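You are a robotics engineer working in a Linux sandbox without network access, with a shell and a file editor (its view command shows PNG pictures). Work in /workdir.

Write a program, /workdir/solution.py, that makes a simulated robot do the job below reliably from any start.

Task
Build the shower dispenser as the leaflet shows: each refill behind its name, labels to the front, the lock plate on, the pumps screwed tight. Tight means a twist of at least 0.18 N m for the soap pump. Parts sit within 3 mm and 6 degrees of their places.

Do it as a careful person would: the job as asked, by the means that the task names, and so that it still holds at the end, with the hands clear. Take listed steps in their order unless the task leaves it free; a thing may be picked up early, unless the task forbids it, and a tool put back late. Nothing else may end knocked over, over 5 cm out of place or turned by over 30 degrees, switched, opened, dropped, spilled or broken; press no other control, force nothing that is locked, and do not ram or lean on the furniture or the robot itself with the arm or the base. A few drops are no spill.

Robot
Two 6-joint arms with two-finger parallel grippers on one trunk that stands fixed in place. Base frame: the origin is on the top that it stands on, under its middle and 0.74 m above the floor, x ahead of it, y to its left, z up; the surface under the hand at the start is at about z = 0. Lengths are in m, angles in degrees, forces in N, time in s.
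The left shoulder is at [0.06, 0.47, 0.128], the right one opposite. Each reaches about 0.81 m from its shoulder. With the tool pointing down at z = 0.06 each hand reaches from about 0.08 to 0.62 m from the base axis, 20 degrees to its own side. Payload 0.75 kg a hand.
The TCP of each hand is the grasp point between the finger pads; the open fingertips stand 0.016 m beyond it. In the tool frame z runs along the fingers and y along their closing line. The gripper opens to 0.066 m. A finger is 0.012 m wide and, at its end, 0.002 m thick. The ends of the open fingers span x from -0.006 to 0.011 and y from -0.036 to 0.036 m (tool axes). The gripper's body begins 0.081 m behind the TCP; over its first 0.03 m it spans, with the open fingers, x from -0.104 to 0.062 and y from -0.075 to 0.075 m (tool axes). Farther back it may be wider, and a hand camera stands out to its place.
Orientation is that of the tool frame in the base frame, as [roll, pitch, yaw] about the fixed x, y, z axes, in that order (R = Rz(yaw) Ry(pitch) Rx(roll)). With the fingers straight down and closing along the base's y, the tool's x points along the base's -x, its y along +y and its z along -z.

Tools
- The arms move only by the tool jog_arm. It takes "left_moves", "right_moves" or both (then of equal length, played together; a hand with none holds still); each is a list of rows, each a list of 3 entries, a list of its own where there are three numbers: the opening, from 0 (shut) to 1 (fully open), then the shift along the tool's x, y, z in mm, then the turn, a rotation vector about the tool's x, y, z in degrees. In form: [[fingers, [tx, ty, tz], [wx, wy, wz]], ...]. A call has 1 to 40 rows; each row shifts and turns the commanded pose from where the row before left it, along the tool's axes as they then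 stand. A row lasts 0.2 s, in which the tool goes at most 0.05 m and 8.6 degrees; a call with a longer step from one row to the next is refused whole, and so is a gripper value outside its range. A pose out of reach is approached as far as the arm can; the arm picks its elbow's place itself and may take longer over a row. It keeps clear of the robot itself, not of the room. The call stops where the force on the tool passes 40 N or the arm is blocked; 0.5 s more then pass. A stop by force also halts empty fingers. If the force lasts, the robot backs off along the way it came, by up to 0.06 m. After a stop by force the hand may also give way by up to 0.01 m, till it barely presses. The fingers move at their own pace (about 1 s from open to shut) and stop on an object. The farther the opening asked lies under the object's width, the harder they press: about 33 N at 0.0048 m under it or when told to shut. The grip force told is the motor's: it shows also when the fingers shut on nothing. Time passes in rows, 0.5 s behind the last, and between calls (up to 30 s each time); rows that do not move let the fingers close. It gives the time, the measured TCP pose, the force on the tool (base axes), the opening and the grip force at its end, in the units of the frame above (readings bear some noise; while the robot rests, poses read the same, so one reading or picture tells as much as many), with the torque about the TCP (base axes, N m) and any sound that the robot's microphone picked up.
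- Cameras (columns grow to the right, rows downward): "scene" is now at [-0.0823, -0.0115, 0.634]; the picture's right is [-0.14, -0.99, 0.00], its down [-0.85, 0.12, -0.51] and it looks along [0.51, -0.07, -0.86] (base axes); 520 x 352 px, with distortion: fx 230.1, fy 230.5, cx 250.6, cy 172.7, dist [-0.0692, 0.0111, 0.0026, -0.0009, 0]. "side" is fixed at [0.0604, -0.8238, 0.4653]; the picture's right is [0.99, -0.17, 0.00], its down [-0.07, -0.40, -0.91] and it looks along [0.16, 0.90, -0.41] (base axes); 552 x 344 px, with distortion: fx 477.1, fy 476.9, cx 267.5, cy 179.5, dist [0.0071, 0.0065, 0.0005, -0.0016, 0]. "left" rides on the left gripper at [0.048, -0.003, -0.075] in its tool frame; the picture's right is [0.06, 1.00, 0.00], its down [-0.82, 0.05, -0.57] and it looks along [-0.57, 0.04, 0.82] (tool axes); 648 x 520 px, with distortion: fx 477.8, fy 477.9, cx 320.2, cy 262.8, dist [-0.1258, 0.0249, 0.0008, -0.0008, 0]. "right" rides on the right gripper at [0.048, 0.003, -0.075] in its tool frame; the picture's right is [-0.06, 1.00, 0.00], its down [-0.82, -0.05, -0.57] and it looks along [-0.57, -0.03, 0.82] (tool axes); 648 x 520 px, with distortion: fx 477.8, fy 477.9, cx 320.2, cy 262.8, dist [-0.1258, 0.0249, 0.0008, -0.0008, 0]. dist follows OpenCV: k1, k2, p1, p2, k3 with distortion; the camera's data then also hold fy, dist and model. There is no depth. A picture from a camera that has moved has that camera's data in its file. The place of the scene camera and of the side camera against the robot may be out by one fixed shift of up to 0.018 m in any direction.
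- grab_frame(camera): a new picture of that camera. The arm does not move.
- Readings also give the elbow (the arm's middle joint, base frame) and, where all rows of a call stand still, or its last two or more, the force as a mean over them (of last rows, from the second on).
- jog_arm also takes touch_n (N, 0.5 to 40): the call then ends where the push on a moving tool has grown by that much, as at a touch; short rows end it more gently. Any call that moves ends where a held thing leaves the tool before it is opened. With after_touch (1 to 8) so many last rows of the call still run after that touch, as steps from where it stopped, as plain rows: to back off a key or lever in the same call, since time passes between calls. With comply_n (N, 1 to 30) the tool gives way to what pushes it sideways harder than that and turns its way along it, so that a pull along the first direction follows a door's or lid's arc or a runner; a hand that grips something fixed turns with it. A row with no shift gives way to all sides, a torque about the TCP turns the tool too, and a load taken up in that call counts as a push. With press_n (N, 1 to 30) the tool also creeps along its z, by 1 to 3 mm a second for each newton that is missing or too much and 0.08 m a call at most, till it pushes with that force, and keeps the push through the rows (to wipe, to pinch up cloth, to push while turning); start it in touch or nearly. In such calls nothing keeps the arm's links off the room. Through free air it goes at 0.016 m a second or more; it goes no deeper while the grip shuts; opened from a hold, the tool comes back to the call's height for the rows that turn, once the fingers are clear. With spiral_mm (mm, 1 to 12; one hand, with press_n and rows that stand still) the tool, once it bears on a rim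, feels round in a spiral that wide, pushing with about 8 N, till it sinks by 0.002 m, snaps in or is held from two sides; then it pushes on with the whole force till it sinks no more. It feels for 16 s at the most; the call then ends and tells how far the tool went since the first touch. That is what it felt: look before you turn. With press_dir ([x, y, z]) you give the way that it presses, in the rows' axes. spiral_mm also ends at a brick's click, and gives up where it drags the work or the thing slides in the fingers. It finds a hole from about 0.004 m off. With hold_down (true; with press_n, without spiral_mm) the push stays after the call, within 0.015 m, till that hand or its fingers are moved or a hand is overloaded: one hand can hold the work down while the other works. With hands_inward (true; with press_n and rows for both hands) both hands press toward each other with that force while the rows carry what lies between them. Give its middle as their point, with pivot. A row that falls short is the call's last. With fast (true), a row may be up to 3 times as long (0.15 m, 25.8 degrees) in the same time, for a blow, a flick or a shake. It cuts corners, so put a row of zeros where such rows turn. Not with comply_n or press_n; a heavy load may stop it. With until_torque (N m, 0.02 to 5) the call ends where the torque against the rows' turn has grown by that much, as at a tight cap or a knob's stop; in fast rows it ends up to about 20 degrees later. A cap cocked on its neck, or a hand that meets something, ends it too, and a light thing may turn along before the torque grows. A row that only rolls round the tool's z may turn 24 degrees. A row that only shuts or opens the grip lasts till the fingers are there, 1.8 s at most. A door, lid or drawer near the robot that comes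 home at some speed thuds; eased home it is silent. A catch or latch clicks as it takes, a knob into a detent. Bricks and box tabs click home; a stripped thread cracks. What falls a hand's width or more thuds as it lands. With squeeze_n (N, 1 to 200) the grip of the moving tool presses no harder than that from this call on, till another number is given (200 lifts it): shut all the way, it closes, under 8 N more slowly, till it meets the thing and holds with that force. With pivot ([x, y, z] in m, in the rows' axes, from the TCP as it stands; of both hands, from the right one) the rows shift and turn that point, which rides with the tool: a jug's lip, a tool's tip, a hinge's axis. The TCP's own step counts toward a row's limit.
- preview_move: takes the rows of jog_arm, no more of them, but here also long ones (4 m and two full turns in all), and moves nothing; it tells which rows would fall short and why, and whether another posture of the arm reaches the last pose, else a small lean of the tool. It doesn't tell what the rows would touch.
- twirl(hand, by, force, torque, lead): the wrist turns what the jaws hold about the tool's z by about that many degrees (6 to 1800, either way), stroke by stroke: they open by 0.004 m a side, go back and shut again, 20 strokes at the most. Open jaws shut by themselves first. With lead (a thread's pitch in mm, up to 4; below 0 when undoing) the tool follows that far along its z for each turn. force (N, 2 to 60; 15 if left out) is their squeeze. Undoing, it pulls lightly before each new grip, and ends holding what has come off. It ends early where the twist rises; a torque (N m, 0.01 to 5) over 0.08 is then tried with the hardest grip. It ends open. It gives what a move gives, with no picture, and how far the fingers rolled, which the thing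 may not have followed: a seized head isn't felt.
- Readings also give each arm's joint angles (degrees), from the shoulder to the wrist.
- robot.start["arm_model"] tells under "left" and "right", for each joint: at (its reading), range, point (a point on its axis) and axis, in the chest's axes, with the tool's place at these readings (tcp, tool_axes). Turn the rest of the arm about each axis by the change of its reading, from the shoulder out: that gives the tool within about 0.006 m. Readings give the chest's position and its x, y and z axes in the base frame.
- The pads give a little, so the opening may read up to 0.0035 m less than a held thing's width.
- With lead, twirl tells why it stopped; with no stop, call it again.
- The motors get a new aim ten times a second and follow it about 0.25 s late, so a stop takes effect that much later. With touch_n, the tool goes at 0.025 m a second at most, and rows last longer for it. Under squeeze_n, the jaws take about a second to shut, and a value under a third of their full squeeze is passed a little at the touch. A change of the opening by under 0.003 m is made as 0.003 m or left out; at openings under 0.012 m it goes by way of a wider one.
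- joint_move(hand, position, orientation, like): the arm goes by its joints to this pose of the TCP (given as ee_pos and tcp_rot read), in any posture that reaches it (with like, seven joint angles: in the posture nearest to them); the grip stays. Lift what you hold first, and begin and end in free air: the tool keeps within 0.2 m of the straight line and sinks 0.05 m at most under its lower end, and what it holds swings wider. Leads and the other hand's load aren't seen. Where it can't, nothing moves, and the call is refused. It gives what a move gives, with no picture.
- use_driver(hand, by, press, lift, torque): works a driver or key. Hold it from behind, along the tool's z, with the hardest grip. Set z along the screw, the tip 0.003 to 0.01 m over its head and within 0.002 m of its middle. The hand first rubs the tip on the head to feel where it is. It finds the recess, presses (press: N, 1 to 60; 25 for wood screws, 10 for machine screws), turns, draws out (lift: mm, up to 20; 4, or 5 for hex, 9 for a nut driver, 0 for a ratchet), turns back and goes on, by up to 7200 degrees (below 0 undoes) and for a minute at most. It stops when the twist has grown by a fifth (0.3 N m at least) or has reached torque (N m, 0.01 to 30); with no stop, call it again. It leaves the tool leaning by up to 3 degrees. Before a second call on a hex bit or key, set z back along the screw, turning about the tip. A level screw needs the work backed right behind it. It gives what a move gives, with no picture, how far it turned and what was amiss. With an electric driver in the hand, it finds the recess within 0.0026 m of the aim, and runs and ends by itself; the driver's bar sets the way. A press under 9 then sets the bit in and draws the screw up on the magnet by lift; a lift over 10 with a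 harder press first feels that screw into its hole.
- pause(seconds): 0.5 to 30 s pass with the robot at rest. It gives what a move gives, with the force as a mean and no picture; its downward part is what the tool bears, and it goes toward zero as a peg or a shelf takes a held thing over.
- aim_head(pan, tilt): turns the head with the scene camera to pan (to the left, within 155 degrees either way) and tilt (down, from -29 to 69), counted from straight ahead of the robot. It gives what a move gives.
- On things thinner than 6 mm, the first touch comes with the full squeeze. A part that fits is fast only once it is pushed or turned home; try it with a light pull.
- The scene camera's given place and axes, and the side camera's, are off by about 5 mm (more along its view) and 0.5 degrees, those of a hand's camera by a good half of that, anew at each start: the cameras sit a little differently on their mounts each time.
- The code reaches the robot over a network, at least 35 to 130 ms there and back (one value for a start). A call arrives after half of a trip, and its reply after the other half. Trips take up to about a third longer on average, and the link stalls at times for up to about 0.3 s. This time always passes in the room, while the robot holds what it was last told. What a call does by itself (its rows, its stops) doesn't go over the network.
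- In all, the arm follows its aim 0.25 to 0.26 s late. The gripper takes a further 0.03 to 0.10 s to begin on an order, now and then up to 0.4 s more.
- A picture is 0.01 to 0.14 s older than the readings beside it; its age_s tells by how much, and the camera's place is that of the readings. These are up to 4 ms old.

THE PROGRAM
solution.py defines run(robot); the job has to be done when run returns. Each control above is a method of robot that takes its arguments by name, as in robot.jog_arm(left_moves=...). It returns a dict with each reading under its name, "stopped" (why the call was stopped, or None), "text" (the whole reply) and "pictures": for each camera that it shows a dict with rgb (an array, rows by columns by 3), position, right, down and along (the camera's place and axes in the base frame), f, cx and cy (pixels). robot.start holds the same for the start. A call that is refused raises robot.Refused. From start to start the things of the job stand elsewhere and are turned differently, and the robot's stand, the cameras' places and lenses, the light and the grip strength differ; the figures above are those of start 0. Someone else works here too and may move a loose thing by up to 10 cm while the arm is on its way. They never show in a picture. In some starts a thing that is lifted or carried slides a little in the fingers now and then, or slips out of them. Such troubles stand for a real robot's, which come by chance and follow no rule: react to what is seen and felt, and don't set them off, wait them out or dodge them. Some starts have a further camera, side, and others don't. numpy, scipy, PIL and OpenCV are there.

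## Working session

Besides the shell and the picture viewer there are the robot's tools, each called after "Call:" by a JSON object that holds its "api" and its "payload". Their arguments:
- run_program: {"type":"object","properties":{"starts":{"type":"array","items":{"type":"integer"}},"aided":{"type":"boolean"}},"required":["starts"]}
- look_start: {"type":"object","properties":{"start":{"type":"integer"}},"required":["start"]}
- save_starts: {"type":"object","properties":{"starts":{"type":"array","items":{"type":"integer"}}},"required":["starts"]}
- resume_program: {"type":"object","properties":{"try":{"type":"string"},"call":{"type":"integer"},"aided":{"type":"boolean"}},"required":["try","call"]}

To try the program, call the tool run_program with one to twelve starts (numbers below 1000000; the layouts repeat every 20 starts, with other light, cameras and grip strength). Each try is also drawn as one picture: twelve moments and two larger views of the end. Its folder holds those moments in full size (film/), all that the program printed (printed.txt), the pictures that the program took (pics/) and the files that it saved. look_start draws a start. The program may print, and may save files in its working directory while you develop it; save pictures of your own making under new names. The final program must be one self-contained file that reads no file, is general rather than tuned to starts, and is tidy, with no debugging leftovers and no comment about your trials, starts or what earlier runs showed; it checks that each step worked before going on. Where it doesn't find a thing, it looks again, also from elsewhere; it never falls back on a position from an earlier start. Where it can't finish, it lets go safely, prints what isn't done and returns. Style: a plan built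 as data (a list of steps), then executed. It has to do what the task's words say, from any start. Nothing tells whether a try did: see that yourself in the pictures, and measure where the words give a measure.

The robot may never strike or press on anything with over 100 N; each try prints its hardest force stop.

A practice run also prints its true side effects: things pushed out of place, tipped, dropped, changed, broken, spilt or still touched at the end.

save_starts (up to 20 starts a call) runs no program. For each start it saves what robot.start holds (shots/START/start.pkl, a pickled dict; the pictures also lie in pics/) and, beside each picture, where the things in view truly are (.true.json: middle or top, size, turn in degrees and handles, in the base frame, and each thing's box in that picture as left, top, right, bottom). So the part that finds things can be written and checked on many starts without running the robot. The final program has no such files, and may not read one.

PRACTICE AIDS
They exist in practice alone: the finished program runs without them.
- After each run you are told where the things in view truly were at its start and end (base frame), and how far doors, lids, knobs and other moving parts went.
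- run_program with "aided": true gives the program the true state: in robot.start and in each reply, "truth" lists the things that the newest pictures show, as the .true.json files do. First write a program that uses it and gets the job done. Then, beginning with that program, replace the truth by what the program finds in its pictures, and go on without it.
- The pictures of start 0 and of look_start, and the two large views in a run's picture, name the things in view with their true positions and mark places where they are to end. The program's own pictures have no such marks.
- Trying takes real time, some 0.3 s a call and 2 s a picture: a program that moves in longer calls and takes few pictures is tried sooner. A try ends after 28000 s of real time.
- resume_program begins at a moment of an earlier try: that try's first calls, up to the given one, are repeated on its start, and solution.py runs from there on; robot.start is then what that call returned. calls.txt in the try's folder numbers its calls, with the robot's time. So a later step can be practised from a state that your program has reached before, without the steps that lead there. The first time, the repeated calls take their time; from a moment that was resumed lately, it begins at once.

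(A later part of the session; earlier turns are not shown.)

```bash
cd /workdir; ls; wc -l src/*; ls dev; cat src/a_base.py src/b_shapes.py
```

```text
dev
pics
runs
shots
solution.py
src
start0
tmp
  157 src/a_base.py
  271 src/b_shapes.py
  247 src/c_vision.py
  179 src/d_world.py
  136 src/e_room.py
  232 src/f_plan.py
  158 src/g_arm.py
  249 src/h_eyes.py
  217 src/i_hands.py
  180 src/j_job.py
 2026 total
an1.py
ba.pkl
ba.py
base0.py
base1.py
build.py
data.py
dbg.py
e1.py
e10.py
e11.py
e2.py
e3.py
e4.py
e5.py
e6.py
e7.py
e8.py
e9.py
ed.py
err.py
f1.py
f2.pkl
f2.py
f3.py
f4.py
f5.py
f6.py
kin.py
kin0.py
lib.py
lib018.py
mock.py
mont.py
ortho.py
replay.py
sm.py
spy.py
t1.py
t2.py
t3.py
t4.py
t5.py
t5b.py
t6.py
t7.py
t8.py
tr.py
vis0.py
x0.py
import contextlib
import copy
import functools
import itertools
from dataclasses import dataclass

import cv2
import numpy as np

# ---------------------------------------------------------------- geometry

X, Y, Z = np.eye(3)
MM = 0.001
DEG = np.pi / 180


def unit(v):
    v = np.asarray(v, float)
    return v / np.maximum(np.linalg.norm(v, axis=-1, keepdims=True), 1e-12)


def dot(a, b):
    return np.einsum("...i,...i", a, b)


def wrap(angle):
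    return (angle + np.pi) % (2 * np.pi) - np.pi


def rot(vector):
    """Rotation matrix of a rotation vector."""
    return cv2.Rodrigues(np.array(vector, float))[0]


def rotvec(R):
    skew = np.array([R[2, 1] - R[1, 2], R[0, 2] - R[2, 0], R[1, 0] - R[0, 1]]) / 2
    if np.trace(R) > 0:
        return unit(skew) * np.arctan2(np.linalg.norm(skew), (np.trace(R) - 1) / 2)
    return cv2.Rodrigues(np.ascontiguousarray(R))[0].ravel()


def pose(p=(0, 0, 0), R=np.eye(3)):
    T = np.eye(4)
    T[:3, :3], T[:3, 3] = R, p
    return T


def turned(vector):
    return pose(R=rot(vector))


def inv(T):
    return pose(-T[:3, 3] @ T[:3, :3], T[:3, :3].T)


def apply(T, points):
    return np.asarray(points) @ T[:3, :3].T + T[:3, 3]


def exp(d):
    """Pose of a shift and a rotation vector."""
    return pose(d[:3], rot(d[3:]))


def log(T):
    return np.r_[T[:3, 3], rotvec(T[:3, :3])]


def adjoint(T):
    """Takes a small motion from the frame T to the frame that T is given in."""
    A = np.zeros((6, 6))
    A[:3, :3] = A[3:, 3:] = T[:3, :3]
    A[:3, 3:] = np.cross(T[:3, 3], T[:3, :3].T).T
    return A


def raised(T, height):
    return pose(height * Z) @ T


def about(point, vector):
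    """The motion that turns by a rotation vector about a point."""
    return pose(point) @ turned(vector) @ pose(-point)


def heading(R):
    """The part of a rotation that turns about z."""
    return np.arctan2(R[1, 0] - R[0, 1], R[0, 0] + R[1, 1])


def angle_between(a, b):
    return np.arccos(np.clip(dot(a, b), -1, 1))


def apart(A, B):
    """The distance and the angle between two poses."""
    way = log(inv(A) @ B)
    return np.linalg.norm(way[:3]), np.linalg.norm(way[3:])


def cheapest(entries, count=None):
    """Entries that begin with a cost, in its order."""
    return sorted(entries, key=lambda entry: entry[0])[:count]


def spread(x, y, z, rx, ry, rz):
    """Standard deviations of a pose, given in mm and degrees."""
    return np.array([x * MM, y * MM, z * MM, rx * DEG, ry * DEG, rz * DEG])


# ---------------------------------------------------------------- arm kinematics

DOWN = turned(np.pi * Y)
UPPER_ARM = np.array([0.0595, 0, 0.300])
FOREARM = 0.300
WRIST_TO_TCP = 0.1997
JOINT_RANGE = DEG * np.array([[-170, 170], [-100, 66], [25, 165], [-165, 165], [15, 121], [-169, 169]])
SHOULDER = {"left": np.array([0.06, 0.47, 0.128]), "right": np.array([0.06, -0.47, 0.128])}


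def chain(side, q):
    """The tool's pose, the joints' axes and a point on each axis."""
    R, axes = np.eye(3), []
    turns = []
    for axis, angle in zip((Z, Y, Y, Z, Y, Z), q):
        axes.append(R @ axis)
        R = R @ rot(axis * angle)
        turns.append(R)
    shoulder = SHOULDER[side]
    elbow = shoulder + turns[1] @ UPPER_ARM
    wrist = elbow + FOREARM * turns[2][:, 2]
    points = [shoulder, shoulder, elbow, wrist, wrist, wrist]
    return pose(wrist + WRIST_TO_TCP * R[:, 2], R), np.array(axes), np.array(points)


def forward(side, q):
    return chain(side, q)[0]


def inverse(side, T):
    """Joint angles, elbow up; the elbow comes out straight where T is out of reach."""
    wrist = T[:3, 3] - WRIST_TO_TCP * T[:3, 2] - SHOULDER[side]
    upper, crank = np.linalg.norm(UPPER_ARM), np.arctan2(UPPER_ARM[0], UPPER_ARM[2])
    bend = np.arccos(np.clip((wrist @ wrist - upper ** 2 - FOREARM ** 2) / (2 * upper * FOREARM), -1, 1))
    waist = np.arctan2(wrist[1], wrist[0])
    lift = (np.arctan2(np.hypot(*wrist[:2]), wrist[2]) - crank
            - np.arctan2(FOREARM * np.sin(bend), upper + FOREARM * np.cos(bend)))
    M = (rot(Z * waist) @ rot(Y * (lift + bend + crank))).T @ T[:3, :3]
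    return np.array([waist, lift, bend + crank, np.arctan2(M[1, 2], M[0, 2]),
                     np.arccos(np.clip(M[2, 2], -1, 1)), np.arctan2(M[2, 1], -M[2, 0])])


def room_in_joints(q):
    """How far the joints are from their limits; below 0 beyond them."""
    return min((q - JOINT_RANGE[:, 0]).min(), (JOINT_RANGE[:, 1] - q).min())


# ---------------------------------------------------------------- shapes of the things (mm)

OUTLINE, CREASE, MARK = range(3)
ANY = np.zeros(3)
DARK = -unit([1, 1, 1])
CREAM = unit([1, 0.45, -0.2])


class Shape:
    """Edge samples to match in pictures, and solids that hide things and are to be avoided.

    An edge sample has a place, a direction, the normals of its two faces, a rounding radius
    and a tint: the way in which the colour inside the edge differs from the one outside.
    """

    def __init__(self, tint):
        self.tint, self.table, self.boxes, self.cylinders = tint, np.zeros((0, 18)), [], []

    def edge(self, points, along, normal_a, normal_b, kind, radius=0, tint=None, weight=1):
        columns = (points * MM, along, normal_a, normal_b, self.tint if tint is None else tint,
                   (kind, radius * MM, weight))
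        self.table = np.r_[self.table, np.hstack([np.broadcast_to(c, points.shape) for c in columns])]

    def line(self, a, b, normal_a, normal_b, kind, count, **more):
        a, b = np.array(a, float), np.array(b, float)
        shares = (np.arange(count)[:, None] + 0.5) / max(count, 1)
        self.edge(a + shares * (b - a), unit(b - a), normal_a, normal_b, kind, **more)

    def ring(self, centre, size, up, kind, count, **more):
        angles = (np.arange(count) + 0.5) * 2 * np.pi / count
        out = np.c_[np.cos(angles), np.sin(angles), np.zeros(count)]
        self.edge(centre + size * out, np.cross(Z, out), up * Z, out, kind, **more)

    def patch(self, centre, u, v, normal, counts, **more):
        for (a, b), count, sign in ((s, n, k) for s, n in zip(((u, v), (v, u)), counts) for k in (-1, 1)):
            middle = centre + sign * b
            self.line(middle - 0.9 * a, middle + 0.9 * a, normal, sign * unit(b), MARK, count, **more)

    def rod(self, x, radius, bottom, top, count, trim=(1, 1), **more):
        self.cylinders.append(np.array([x, radius, bottom, top]) * MM)
        for a, b in ((X, Y), (Y, -X), (-X, -Y), (-Y, X)):
            self.line((x, 0, bottom + trim[0]), (x, 0, top - trim[1]), a, b, OUTLINE, count, radius=radius, **more)

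    def box(self, low, high, counts=(0, 0, 0), kind=CREASE, radii=(0, 0, 0), trim=0, underside=True, **more):
        low, high, axes = np.array(low, float), np.array(high, float), np.eye(3)
        self.boxes.append((low * MM, high * MM, max(radii) * MM))
        for i, sj, sk in itertools.product(range(3), (-1, 1), (-1, 1)):
            j, k = (i + 1) % 3, (i + 2) % 3
            normal_a, normal_b = sj * axes[j], sk * axes[k]
            if underside or normal_a[2] + normal_b[2] >= 0:
                middle = (low + high) / 2 + (normal_a + normal_b) * ((high - low) / 2 - radii[i])
                half = axes[i] * ((high - low)[i] / 2 - max(trim, radii[j], radii[k]))
                self.line(middle - half, middle + half, normal_a, normal_b, kind, counts[i], radius=radii[i], **more)

    def edges(self, eye):
        """Edge points as seen from eye, with their outward direction and whether they show."""
        centre, along, normal_a, normal_b, tint = np.hsplit(self.table[:, :15], 5)
        kind, radius, weight = self.table[:, 15:].T
        across = eye - centre - dot(eye - centre, along)[:, None] * along
        out = np.cross(along, unit(across))
        out *= np.where(dot(out, normal_a + normal_b) < 0, -1, 1)[:, None]
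        sine = np.minimum(radius / np.maximum(np.linalg.norm(across, axis=1), 1e-6), 0.9)[:, None]
        out = out * np.sqrt(1 - sine ** 2) + unit(across) * sine
        points = centre + radius[:, None] * out
        sight = unit(eye - points)
        face_a, face_b = dot(sight, normal_a), dot(sight, normal_b)
        outline, mark = face_a * face_b < 0, kind == MARK
        shows = np.select([kind == OUTLINE, mark], [outline, face_a > 0.15], np.maximum(face_a, face_b) > 0.03)
        off_surface = np.where(mark[:, None], normal_a, np.where(outline[:, None], out, normal_a + normal_b))
        plain = outline | mark
        return {"points": points, "along": along, "out": np.where(mark[:, None], normal_b, out),
                "probe": points + 1.2 * MM * off_surface, "tint": tint * plain[:, None],
                "weight": weight * np.where(plain, 1, 0.5), "shows": shows & (abs(dot(sight, along)) < 0.98)}

    def hides(self, points, eye):
        """Which points have a solid between them and the eye."""
        ray = eye - points + 1e-9
        hidden = np.zeros(len(points), bool)
        for low, high, radius in self.boxes:
            inset = 0.3 * radius * (X + Y)
            a, b = (low + inset - points) / ray, (high - inset - points) / ray
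            hidden |= np.maximum(np.minimum(a, b).max(1), 0) < np.minimum(np.maximum(a, b).min(1), 1)
        for x, radius, bottom, top in self.cylinders:
            start, flat = points[:, :2] - (x, 0), ray[:, :2]
            square = dot(flat, flat)
            middle = -dot(start, flat) / square
            half = np.sqrt(np.maximum(middle ** 2 - (dot(start, start) - radius ** 2) / square, 0))
            a, b = (bottom - points[:, 2]) / ray[:, 2], (top - points[:, 2]) / ray[:, 2]
            hidden |= (np.maximum(np.maximum(middle - half, np.minimum(a, b)), 0)
                       < np.minimum(np.minimum(middle + half, np.maximum(a, b)), 1))
        return hidden

    def bounds(self):
        """The lowest and the highest corner of each solid."""
        return np.array([box[:2] for box in self.boxes]
                        + [((x - r, -r, bottom), (x + r, r, top)) for x, r, bottom, top in self.cylinders])

    def near(self, points, margin):
        """Which points lie within a margin of the box round all solids."""
        bounds = self.bounds()
        return ((points > bounds.min((0, 1)) - margin) & (points < bounds.max((0, 1)) + margin)).all(-1)

    def distance(self, points):
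        """Signed distance of points from the solids."""
        gaps = [(abs(points - (low + high) / 2) - (high - low) / 2 + radius, radius)
                for low, high, radius in self.boxes]
        gaps += [(np.c_[np.hypot(points[:, 0] - x, points[:, 1]) - radius,
                        abs(points[:, 2] - (bottom + top) / 2) - (top - bottom) / 2], 0)
                 for x, radius, bottom, top in self.cylinders]
        return np.min([np.linalg.norm(np.maximum(gap, 0), axis=1) + np.minimum(gap.max(1), 0) - radius
                       for gap, radius in gaps], axis=0)


PITCH = 80
POCKETS = (-PITCH, 0, PITCH)
POST = 128
POCKET_FLOOR = 14
POST_SHOULDER = 113.6
NECK_TOP = 119
STAND_HOLES = (-65, 0, 65)
SIGN = {"height": 20.75, "out": 42, "half": (28, 9), "least": 0.3}
LABEL = {"height": 63.6, "out": 23.9, "half": (13, 20), "least": 1}
REFILLS = {
    "shampoo": {"tint": unit([1, -0.1, -0.8]), "hue": (0.77, 0.21)},
    "body wash": {"tint": unit([-0.6, 0.45, -0.7]), "hue": (0.18, 0.57)},
    "conditioner": {"tint": CREAM, "hue": (0.4, 0.34)},
}


def refill_of_hue(hue):
    return min(REFILLS, key=lambda name: np.linalg.norm(hue - REFILLS[name]["hue"]))


def holder_shape(sides=(), filled=()):
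    """The holder, with its name signs on the given sides along y and the rims of its empty pockets."""
    shape = Shape(DARK)
    shape.box((-144.7, -42, 3), (144.7, 42, 39.75), (50, 16, 6), trim=3)
    shape.boxes[0][1][2] = 38.2 * MM
    for x in POCKETS:
        if x not in filled:
            shape.patch((x, 0, 38.2), 24.65 * X, 24.65 * Y, Z, (8, 8))
        for side in sides:
            shape.patch((x, side * SIGN["out"], SIGN["height"]), 35 * X, 12.8 * Z, side * Y, (8, 3), tint=ANY)
    for x in (-POST, POST):
        shape.rod(x, 6.95, 39.75, POST_SHOULDER, 12, trim=(10, 2), tint=ANY)
        shape.rod(x, 4, POST_SHOULDER, 137, 5, trim=(2, 1), tint=ANY)
        shape.ring((x, 0, POST_SHOULDER), 6.95, 1, CREASE, 12, tint=ANY, weight=0.5)
    return shape


def bottle_shape(tint=ANY):
    shape = Shape(tint)
    shape.box((-23.9, -23.9, -0.5), (23.9, 23.9, 99.6), (10, 10, 22), OUTLINE, (4, 4, 6.7))
    shape.rod(0, 10.4, 99.6, NECK_TOP, 5, trim=(3, 2), tint=ANY, weight=0.5)
    shape.ring((0, 0, NECK_TOP), 10.4, 1, OUTLINE, 24, tint=ANY, weight=0.5)
    shape.ring((0, 0, 118), 7.3, 1, MARK, 20, tint=DARK)
    return shape


def plate_shape(tint=ANY):
    shape = Shape(tint)
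    shape.box((-139.8, -20.7, 0), (139.8, 20.7, 6), (50, 8, 0), trim=2, underside=False)
    for x, size, count in ((0, 13, 24), (PITCH, 13, 24), (-PITCH, 13, 24), (POST, 5, 12), (-POST, 5, 12)):
        shape.ring((x, 0, 6), size, 1, MARK, count, tint=-tint)
    return shape


def pump_shape(tint=ANY):
    shape = Shape(tint)
    for radius, bottom, top, count in ((15.4, 75.3, 92.7, 32), (10.3, 105.3, 114.9, 24)):
        shape.rod(0, radius, bottom, top, 6)
        shape.ring((0, 0, bottom), radius, -1, OUTLINE, count)
        shape.ring((0, 0, top), radius, 1, OUTLINE, count)
    shape.box((-4.3, -28.7, 108.9), (4.3, -9, 115.2), (3, 7, 2), OUTLINE, (1, 1, 1))
    shape.rod(0, 3, 0, 75.3, 14, trim=(2, 12), tint=-tint)
    shape.ring((0, 0, 0), 3, -1, OUTLINE, 8, tint=-tint)
    return shape


def stand_shape():
    shape = Shape(CREAM)
    shape.box((-21.75, -84.8, 7), (21.75, 84.8, 74), (8, 24, 8), trim=3, underside=False, weight=0.5)
    shape.box((-45, -90, 0), (45, 90, 7), (18, 40, 0), OUTLINE, trim=8)
    return shape


def leaflet_shape():
    """The leaflet's board; the room behind it counts as solid."""
    shape = Shape(CREAM)
    shape.box((-210, 0, 0), (210, 3, 303), (40, 0, 30), OUTLINE, trim=5)
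    shape.boxes[0][1][1] = 120 * MM
    return shape


def finger_shape(opening):
    """The outline of both fingers, in the tool's frame."""
    shape = Shape(DARK)
    for sign in (-1, 1):
        for a, b, out, count in (((8, -0.05, 15.85), (0.5, -0.13, 15.7), -Y, 8),
                                 ((8.8, 2.67, 13.8), (13.52, 13.21, -10), X, 16),
                                 ((-3.54, 0.43, 10), (-18.14, 4.53, -30), -Y, 16)):
            a, b, out = (v * (1, sign, 1) for v in (a + opening / MM / 2 * Y, b + opening / MM / 2 * Y, out))
            shape.line(a, b, unit(X - Z), out, MARK, count)
    return shape


FINGER_HULLS = MM * np.array([
    [(9, 0, 16), (8.4, 2, 16), (-1, 0, 16), (20, 27, -42), (-24, 6, -46), (-24, 45, -46)],
    [(19, 4, -33), (19, 60, -33), (-10, 4, -30), (-24, 6, -46), (-24, 60, -46), (10, 60, -50)]])


def plain_shape(boxes=(), rods=()):
    shape = Shape(ANY)
    for low, high in boxes:
        shape.box(low, high)
    for x, radius, bottom, top in rods:
        shape.rod(x, radius, bottom, top, 0)
    return shape


ARM_BASE = plain_shape([((-190, -50, 0), (0, 50, 60))], [(0, 95, 0, 45), (0, 55, 45, 170)])
PLATE_REST = plain_shape([((-51, -34, -16), (-39, 34, -1)), ((39, -34, -16), (51, 34, -1)),
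                          ((-39, -6, -16), (39, 6, -8))])
SPOUT = plain_shape([((-4.3, -28.7, 108.9), (4.3, -9, 115.2))])
FIXTURES = {
    "mast": ((0, 0, 0), plain_shape(rods=[(0, 50, 0, 110), (-25, 40, 110, 250), (-65, 42, 250, 400)])),
    "left base": (SHOULDER["left"] * (1, 1, 0), ARM_BASE),
    "right base": (SHOULDER["right"] * (1, 1, 0), ARM_BASE),
}
WALLS = {
    "left wall": ((0, 0.59, 0), plain_shape([((-500, 0, 0), (900, 300, 900))])),
    "right wall": ((0, -0.61, 0), plain_shape([((-500, -300, 0), (900, 0, 900))])),
    "back wall": ((0.63, 0, 0), plain_shape([((0, -900, 0), (300, 900, 900))])),
}


def balls_in_box(low, high, radius):
    """Balls (x, y, z, radius; m) that fill a box given in mm."""
    ticks = [np.linspace(a + radius, b - radius, int(np.ceil((b - a - 2 * radius) / (1.5 * radius))) + 1)
             if b - a > 2 * radius else [(a + b) / 2] for a, b in zip(low, high)]
    return MM * np.array([(*point, radius) for point in itertools.product(*ticks)])


def one_finger():
    balls = []
    for z in (15, 10, 5, 0, -6, -13, -21, -30, -40, -52, -66):
        share = min((16 - z) / 58, 1)
        inner, outer = 6 * share, 2 + 27 * share
        radius = max((outer - inner) / 2, 1.5)
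        balls.append(balls_in_box((-1 - 26 * share, inner, z), (9 + 11 * share, outer, z), radius))
    return np.vstack(balls)


def finger_balls(opening):
    balls = FINGER_BALLS + (0, opening / 2, 0, 0)
    return np.r_[balls, balls * (1, -1, 1, 1)]


FINGER_BALLS = one_finger()
HAND_BALLS = np.vstack([balls_in_box((-26, -77, -112), (18, 77, -76), 18),
                        balls_in_box((15, -14, -98), (62, 14, -70), 14),
                        balls_in_box((-36, -28, -225), (26, 28, -105), 29),
                        balls_in_box((-108, -24, -142), (-30, 24, -97), 20)]) + (0, 0, 0, 7 * MM)
CARRIED_BALLS = {
    "bottle": np.r_[balls_in_box((-24.5, -24.5, 0), (24.5, 24.5, 100), 10), [[0, 0, 0.11, 0.011]]],
    "plate": balls_in_box((-141, -22, -1), (141, 22, 7), 5),
    "pump": np.r_[balls_in_box((-3, -3, 0), (3, 3, 78), 3), balls_in_box((-15, -15, 75), (15, 15, 116), 10),
                  balls_in_box((-4, -30, 108), (4, -9, 116), 4)],
}
```

```bash
cd /workdir; cat src/c_vision.py src/d_world.py
```

```text
# ---------------------------------------------------------------- matching shapes in pictures

FLATNESS = np.diag(spread(0.2, 0.2, 0.2, 0.15, 0.15, 0.15) ** 2)
TILE = 0.14
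TILES = list(itertools.product(np.arange(-0.06, 0.66, TILE), np.arange(-0.49, 0.5, TILE)))


def picture_pose(picture):
    axes = np.array([picture["right"], picture["down"], picture["along"]], float).T
    u, _, vt = np.linalg.svd(axes)
    return pose(picture["position"], u @ vt)


def thinned(edges, count):
    some = np.unique(np.linspace(0, len(edges["points"]) - 1, count).astype(int))
    return {key: value[some] for key, value in edges.items()}


def hue_of(light):
    """The shares of red and green in most of the light."""
    light = np.median(light, axis=(0, 1))
    return light[:2] / light.sum()


def ink_in(light):
    """How much darker than their ground the darkest strokes in a patch are."""
    grey = light.mean(2)
    return 1 - np.percentile(cv2.GaussianBlur(grey, (0, 0), 1) / cv2.GaussianBlur(grey, (0, 0), 5), 4)


class View:
    """One picture, with its lens and the frame of its camera."""

    def __init__(self, picture, camera):
        rgb = np.asarray(picture["rgb"], np.float32)
        self.camera = camera
        self.colour = cv2.GaussianBlur(rgb, (0, 0), 1.2)
        self.light = cv2.GaussianBlur((rgb / 255) ** 2.2, (0, 0), 0.7)
        self.focal = np.float32([picture["f"], picture.get("fy", picture["f"])])
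        self.centre = np.float32([picture["cx"], picture["cy"]])
        self.lens = np.float32(picture.get("dist", np.zeros(5)))
        self.free = np.zeros(rgb.shape[:2], np.uint8)
        self.free[4:-4, 4:-4] = 1

    def pixels(self, points):
        """Where points given in the camera's frame show."""
        x, y = (points[..., i] / np.maximum(points[..., 2], 1e-3) for i in (0, 1))
        k1, k2, p1, p2 = self.lens[:4]
        r2 = np.minimum(x * x + y * y, 2.2)
        gain = 1 + k1 * r2 + k2 * r2 * r2
        return np.stack([x * gain + 2 * p1 * x * y + p2 * (r2 + 2 * x * x),
                         y * gain + 2 * p2 * x * y + p1 * (r2 + 2 * y * y)], -1) * self.focal + self.centre

    @staticmethod
    def read(image, pixels):
        """The image's values at a table of pixels."""
        return cv2.remap(image, pixels.astype(np.float32), None, cv2.INTER_LINEAR, borderMode=cv2.BORDER_REPLICATE)

    def cover(self, points, margin):
        """Leaves out of the picture the hull of these points (in the camera's frame)."""
        hull = cv2.convexHull(np.clip(self.pixels(points), -5000, 5000).round().astype(np.int32))
        cv2.fillConvexPoly(self.free, hull, 0)
        cv2.polylines(self.free, [hull], True, 0, 2 * margin)

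    def cover_fingers(self, opening):
        for hull, sign in itertools.product(FINGER_HULLS, (-1, 1)):
            corners = (hull + opening / 2 * Y) * (1, sign, 1)
            points = np.linspace(corners[:, None], corners[None], 6).reshape(-1, 3)
            self.cover(apply(inv(self.camera.local), points), 6)

    def cover_balls(self, balls):
        """Leaves out of the picture these balls (in the base frame)."""
        centres = apply(inv(self.camera.pose()), balls[:, :3])
        for centre, pixel, radius in zip(centres, self.pixels(centres), balls[:, 3]):
            if centre[2] > 0.05:
                size = self.focal[0] * (radius + 0.012) / centre[2]
                cv2.circle(self.free, np.clip(pixel, -5000, 5000).astype(int).tolist(), int(size), 0, -1)

    def without(self, things):
        """The same picture with these things left out."""
        view = copy.copy(self)
        view.free = self.free.copy()
        for thing in things:
            for bounds in thing.shape.bounds():
                corners = apply(inv(self.camera.pose()) @ thing.pose(), list(itertools.product(*bounds.T)))
                if (corners[:, 2] > 0.02).all():
                    view.cover(corners, 1)
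        return view

    def shows(self, points, others):
        """Which points (in the camera's frame) are in the picture, with none of the others before them."""
        column, row = np.clip(self.pixels(points).round(), 0, np.subtract(self.free.shape[::-1], 1)).astype(int).T
        keep = (points[:, 2] > 0.02) & (self.free[row, column] > 0)
        for other, to_other in others:
            keep[keep] = ~other.hides(apply(to_other, points[keep]), to_other[:3, 3])
        return keep

    def outline(self, shape, T, others=None):
        """The edge points that show when shape has the pose T in the camera's frame.

        Without others, only the shape itself hides any, and the picture has no bounds.
        """
        eye = inv(T)[:3, 3]
        edges = shape.edges(eye)
        keep = edges["shows"]
        if others is not None:
            keep &= self.shows(apply(T, edges["probe"]), others)
        keep[keep] = ~shape.hides(edges["probe"][keep], eye)
        edges = {key: value[keep] for key, value in edges.items()}
        edges["pixels"] = self.pixels(apply(T, edges["points"]))

        def slope(direction):
            return (self.pixels(apply(T, edges["points"] + 1e-5 * direction)) - edges["pixels"]) / 1e-5

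        edges["tangent"] = unit(slope(edges["along"]))
        normal = edges["tangent"][:, ::-1] * (-1, 1)
        edges["normal"] = normal * np.where(dot(normal, slope(edges["out"])) < 0, -1, 1)[:, None]
        shift = np.stack([dot(slope(axis), edges["normal"]) for axis in (X, Y, Z)], 1)
        edges["jacobian"] = np.c_[shift, np.cross(edges["points"], shift)]
        return edges

    @staticmethod
    def contrast(inside, outside, tint):
        """How strongly the colour steps, in the expected way where there is one."""
        step = inside - outside
        size = np.where(tint.any(-1), np.maximum(dot(step, tint), 0), 0.8 * np.sqrt(dot(step, step)))
        return size / np.sqrt(((inside + outside).mean(-1) / 2 + 20) / 100)

    def match(self, edges, reach, width):
        """For each edge point: the offset to the picture's edge along its normal, and that edge's strength."""
        steps = np.arange(-reach - 1, reach + 1.01, 0.5)
        line = edges["pixels"][:, None] + steps[:, None] * edges["normal"][:, None]
        light = sum(self.read(self.light, line + k * edges["tangent"][:, None]) for k in (-2, 0, 2)) / 3
        colour = 255 * light ** (1 / 2.2)
        size = self.contrast(colour[:, :-4], colour[:, 4:], edges["tint"][:, None])
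        steps, rows = steps[2:-2], np.arange(len(line))
        peak = (size > np.roll(size, 1, 1)) & (size >= np.roll(size, -1, 1)) & (size > 4)
        peak[:, [0, -1]] = False
        strength = peak * size ** 2 / (size ** 2 + 100) * np.sqrt(size / (size.max(1, keepdims=True) + 1e-6))
        best = (strength / (1 + (steps / width) ** 2)).argmax(1)

        def summit(curve, i):
            a, b, c = (curve[rows, np.clip(i + k, 0, len(steps) - 1)] for k in (-1, 0, 1))
            return steps[i] + np.clip(0.25 * (a - c) / np.minimum(a - 2 * b + c, -1e-9), -0.3, 0.3), b >= np.maximum(a, c)

        steepness = np.linalg.norm(light[:, :-4] - light[:, 4:], axis=2)
        near = abs(np.arange(len(steps)) - best[:, None]) <= 2
        exact, is_summit = summit(steepness, (steepness * near).argmax(1))
        return np.where(is_summit, exact, summit(size, best)[0]), strength[rows, best]

    def agreement(self, edges, points, gap):
        """For each row of places (in the camera's frame) for the edge points, how well the picture agrees."""
        pixels = self.pixels(points.astype(np.float32))
        sides = (self.read(self.colour, pixels + k * gap * edges["normal"]) for k in (-1, 1))
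        size = self.contrast(*sides, edges["tint"].astype(np.float32))
        return (size / (size + 20) * self.read(self.free, pixels)) @ edges["weight"] / edges["weight"].sum()

    def search(self, edges, T, doubt):
        """A few motions within the doubt (a covariance) that bring the edges onto the picture's."""
        rng = np.random.default_rng(0)
        some = thinned(edges, 120)
        root = np.linalg.cholesky(doubt)
        sway = np.percentile(np.linalg.norm(edges["jacobian"] @ root, axis=1), 80)
        best = np.zeros((1, 6))
        for scatter, gap in ((1.4, np.clip(sway / 3, 2, 14)), (0.4, np.clip(sway / 6, 2, 7)), (0.15, 3), (0.06, 2)):
            draws = np.r_[best, best[rng.integers(len(best), size=1500)] + scatter * rng.normal(size=(1500, 6))]
            motion = (draws @ root.T)[:, None]
            swing = np.cross(motion[..., 3:], some["points"])
            points = some["points"] + motion[..., :3] + swing + np.cross(motion[..., 3:], swing) / 2
            best = draws[np.argsort(0.002 * dot(draws, draws) - self.agreement(some, apply(T, points), gap))[:30]]
        chosen = []
        for motion in best @ root.T:
            if all(abs(edges["jacobian"] @ (motion - other)).mean() > 2 for other in chosen):
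                chosen.append(motion)
        return chosen[:2]

    def refine(self, shape, T, doubt, others, motion):
        prior = np.linalg.inv(doubt)
        for reach, width in ((8, 4), (6, 2.5), (4, 1.5), (3, 1), (3, 1)):
            edges = self.outline(shape, T @ exp(motion), others)
            if len(edges["points"]) < 12:
                return None
            offset, strength = self.match(edges, reach, width)
            weighted = edges["jacobian"].T * edges["weight"] * strength / (width ** 2 + offset ** 2)
            information = weighted @ edges["jacobian"]
            change = np.linalg.solve(information + prior, weighted @ offset - prior @ motion)
            motion = log(exp(motion) @ exp(change))
        found = np.minimum(2 * strength, 1) * np.exp(-(offset / 1.3) ** 2)
        return {"pose": T @ exp(motion), "edges": edges, "count": len(found),
                "information": information, "slope": weighted @ offset - information @ change,
                "score": found @ edges["weight"] / edges["weight"].sum() - 0.003 * motion @ prior @ motion}

    def fit(self, shape, T, doubt, others=()):
        """The best fit of shape near the pose T in the camera's frame; None if too little of it shows."""
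        edges = self.outline(shape, T, others)
        if len(edges["points"]) < 20:
            return None
        starts = [np.zeros(6)]
        if np.percentile(dot(edges["jacobian"] @ doubt, edges["jacobian"]), 80) > 2.5 ** 2:
            starts += self.search(edges, T, doubt)
        fits = [self.refine(shape, T, doubt, others, motion) for motion in starts]
        return max(filter(None, fits), key=lambda fit: fit["score"], default=None)

    def share(self, shape, fit):
        """How much of the shape's outline a fit could see."""
        return fit["count"] / len(self.outline(shape, fit["pose"])["points"])

    def scan(self, shape, rest, yaws, step):
        """Poses of shape at rest on the table, a grid step apart, from the one that agrees best downward."""
        to_camera = inv(self.camera.pose())
        ticks = np.arange(-TILE / 2, TILE / 2, step) + step / 2
        shifts = np.array(list(itertools.product(ticks, ticks, [0])))
        found = []
        for x, y in TILES:
            spots = apply(to_camera, shifts + (x, y, rest[2, 3]))
            if not self.shows(spots, ()).any():
                continue
            gap = np.clip(step * self.focal[0] / spots[:, 2].mean(), 2, 14)
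            for yaw in yaws:
                T = pose((x, y, 0)) @ turned(Z * yaw) @ rest
                edges = self.outline(shape, to_camera @ T)
                if len(edges["points"]) >= 20:
                    edges = thinned(edges, 48)
                    points = apply(to_camera @ T, edges["points"]) + (shifts @ to_camera[:3, :3].T)[:, None]
                    scores = self.agreement(edges, points, gap)
                    found += [(scores[i], pose(shifts[i]) @ T) for i in np.argsort(-scores)[:2]]
        chosen = []
        for _, T in sorted(found, key=lambda entry: -entry[0])[:300]:
            if all(np.linalg.norm(log(inv(other) @ T) * (1, 1, 1, 0.05, 0.05, 0.05)) > 0.025 for other in chosen):
                chosen.append(T)
                yield T

    def inside(self, edges):
        """The light from just inside the edges."""
        return self.read(self.light, (edges["pixels"] - 3 * edges["normal"])[None])

    def patch(self, T, field, others):
        """The light from a field that faces -y in the frame T (in the camera's); None if too little shows."""
        xs, zs = (np.arange(-size, size + 0.1, 0.5) for size in field["half"])
        points = apply(T, MM * np.stack(np.broadcast_arrays(xs, -field["out"], field["height"] + zs[:, None]), -1))
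        probes = points[::4].reshape(-1, 3) - 2 * MM * T[:3, 1]
        columns = self.shows(probes, others).reshape(-1, len(xs)).all(0)
        if dot(T[:3, 1], unit(probes.mean(0))) > 0.35 and columns.mean() >= field["least"]:
            return self.read(self.light, self.pixels(points[:, columns]))
        return None


# ---------------------------------------------------------------- what is known of the room

PLAY = spread(0.4, 0.4, 0.4, 0.1, 0.1, 0.06)
PAD = np.array([0.002, 0, 0.008])


class Frame:
    """An uncertain pose relative to a parent frame (the table if there is none)."""

    def __init__(self, world, parent, local, sigma):
        self.world = world
        self.index = world.enrol(self)
        self.seat(parent, local, sigma)

    def seat(self, parent, local, sigma):
        """Gives the frame a new place, unrelated to what was known of it."""
        self.parent, self.local = parent, local
        self.world.covariance[self.index, :] = self.world.covariance[:, self.index] = 0
        self.loosen(sigma)

    def loosen(self, sigma):
        self.world.covariance[self.index, self.index] += np.diag(sigma ** 2)

    def pose(self):
        return self.parent.pose() @ self.local if self.parent else self.local

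    def own_motion(self):
        return adjoint(self.pose())

    def jacobian(self):
        """How the frame moves with each unknown of the world."""
        J = self.parent.jacobian() if self.parent else np.zeros((6, len(self.world.covariance)))
        J[:, self.index] = self.own_motion()
        return J

    def correct(self, change):
        self.local = self.local @ exp(change)

    def root(self):
        return self.parent.root() if self.parent else self

    def rides_on(self, frame):
        return self is frame or (self.parent is not None and self.parent.rides_on(frame))


class Joints(Frame):
    """The end of an arm; its unknowns are the offsets of the joints' readings."""

    def __init__(self, world, side):
        self.side, self.offsets, self.angles = side, np.zeros(6), np.zeros(6)
        foot = Frame(world, None, pose(SHOULDER[side]), spread(5, 5, 3, 0.4, 0.4, 0.1))
        super().__init__(world, foot, np.eye(4), DEG * np.array([0.7, 0.6, 0.6, 2.5, 2.5, 2.5]))

    def footing(self):
        return self.parent.pose() @ pose(-SHOULDER[self.side])

    def pose(self):
        return self.footing() @ forward(self.side, self.angles + self.offsets)

    def angles_for(self, T):
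        """The readings at which the tool truly has the pose T."""
        return inverse(self.side, inv(self.footing()) @ T) - self.offsets

    def own_motion(self):
        _, axes, points = chain(self.side, self.angles + self.offsets)
        return adjoint(self.footing()) @ np.c_[np.cross(points, axes), axes].T

    def correct(self, change):
        self.offsets = self.offsets + change


@dataclass(eq=False)
class Place:
    """Where a thing rests: on what, how, how deep it sits in it, and how surely it takes that pose."""
    parent: Frame | None
    local: np.ndarray
    sigma: np.ndarray
    depth: float = 0
    cost: float = 0

    def pose(self):
        return self.parent.pose() @ self.local if self.parent else self.local


class Thing(Frame):
    """A thing in the room."""

    def __init__(self, world, name, kind, shape):
        self.name, self.kind, self.shape = name, kind, shape
        self.place = None
        super().__init__(world, None, np.eye(4), np.full(6, 1e-6))

    def put(self, place):
        self.place = place
        self.seat(place.parent, place.local, place.sigma)

    def lose(self):
        self.local, self.place, self.parent = self.pose(), None, None

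    def held(self):
        return self.parent is not None and not isinstance(self.parent, Thing)

    def play(self, sigma):
        """The covariance of doubts along the table's axes; in a hand, along the tool's and about the pads."""
        return doubt_from(inv(self.local) @ pose(PAD), sigma) if self.held() else level_doubt(self.pose(), sigma)

    def loosen(self, sigma):
        self.world.covariance[self.index, self.index] += self.play(sigma)

    def middle(self):
        bounds = self.shape.bounds()
        return apply(self.pose(), (bounds.min((0, 1)) + bounds.max((0, 1))) / 2)


def doubt_from(T, sigma):
    """The covariance of doubts along the axes of T, in the frame that T is given in."""
    return adjoint(T) * sigma ** 2 @ adjoint(T).T


def level_doubt(T, sigma):
    """The covariance, in the frame T, of doubts along the table's axes."""
    return doubt_from(pose(R=T[:3, :3].T), sigma)


class World:
    """A Kalman filter over the errors of arms and cameras and the poses of the things."""

    def __init__(self):
        self.frames, self.covariance = [], np.zeros((0, 0))

    def enrol(self, frame):
        self.frames.append(frame)
        self.covariance = np.pad(self.covariance, (0, 6))
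        return slice(len(self.covariance) - 6, len(self.covariance))

    def things(self):
        return [frame for frame in self.frames if isinstance(frame, Thing) and frame.place]

    @staticmethod
    def relation(frame, camera):
        """The frame's pose as the camera sees it, and how that changes with the unknowns."""
        T = frame.pose()
        return inv(camera.pose()) @ T, adjoint(inv(T)) @ (frame.jacobian() - camera.jacobian())

    def doubt(self, frame, camera):
        J = self.relation(frame, camera)[1]
        return J @ self.covariance @ J.T + FLATNESS

    def vagueness(self, place, thing):
        """How unsure it is where a place is, as seen from a thing: the largest level deviation."""
        A = adjoint(inv(place.local))[:2]
        return np.sqrt(np.linalg.eigvalsh(A @ self.doubt(place.parent, thing) @ A.T)[-1]) if place.parent else 0

    def screens(self, view, thing, T=None):
        """The other things, each with the way from the camera's frame to its own, were the thing at T."""
        eye = view.camera.pose()
        moved = eye if T is None else thing.pose() @ inv(T) @ eye
        return [(other.shape, inv(other.pose()) @ (moved if other.rides_on(thing) else eye))
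                for other in self.things() if other is not thing and other.kind != "wall"]

    def fit(self, view, thing, extra=np.zeros(6)):
        return view.fit(thing.shape, self.relation(thing, view.camera)[0],
                        self.doubt(thing, view.camera) + thing.play(extra), self.screens(view, thing))

    def learn(self, frame, camera, fit):
        """Takes a fit of the frame's shape into the filter."""
        H, done = fit["information"], np.zeros(len(self.covariance))
        for _ in range(3):
            T, J = self.relation(frame, camera)
            cross = self.covariance @ J.T
            gain = cross @ np.linalg.inv(np.eye(6) + H @ (J @ cross + FLATNESS))
            change = gain @ (fit["slope"] + H @ (log(inv(T) @ fit["pose"]) + J @ done)) - done
            for other in self.frames:
                other.correct(change[other.index])
            done += change
        self.covariance -= gain @ H @ cross.T
        self.covariance = (self.covariance + self.covariance.T) / 2
```

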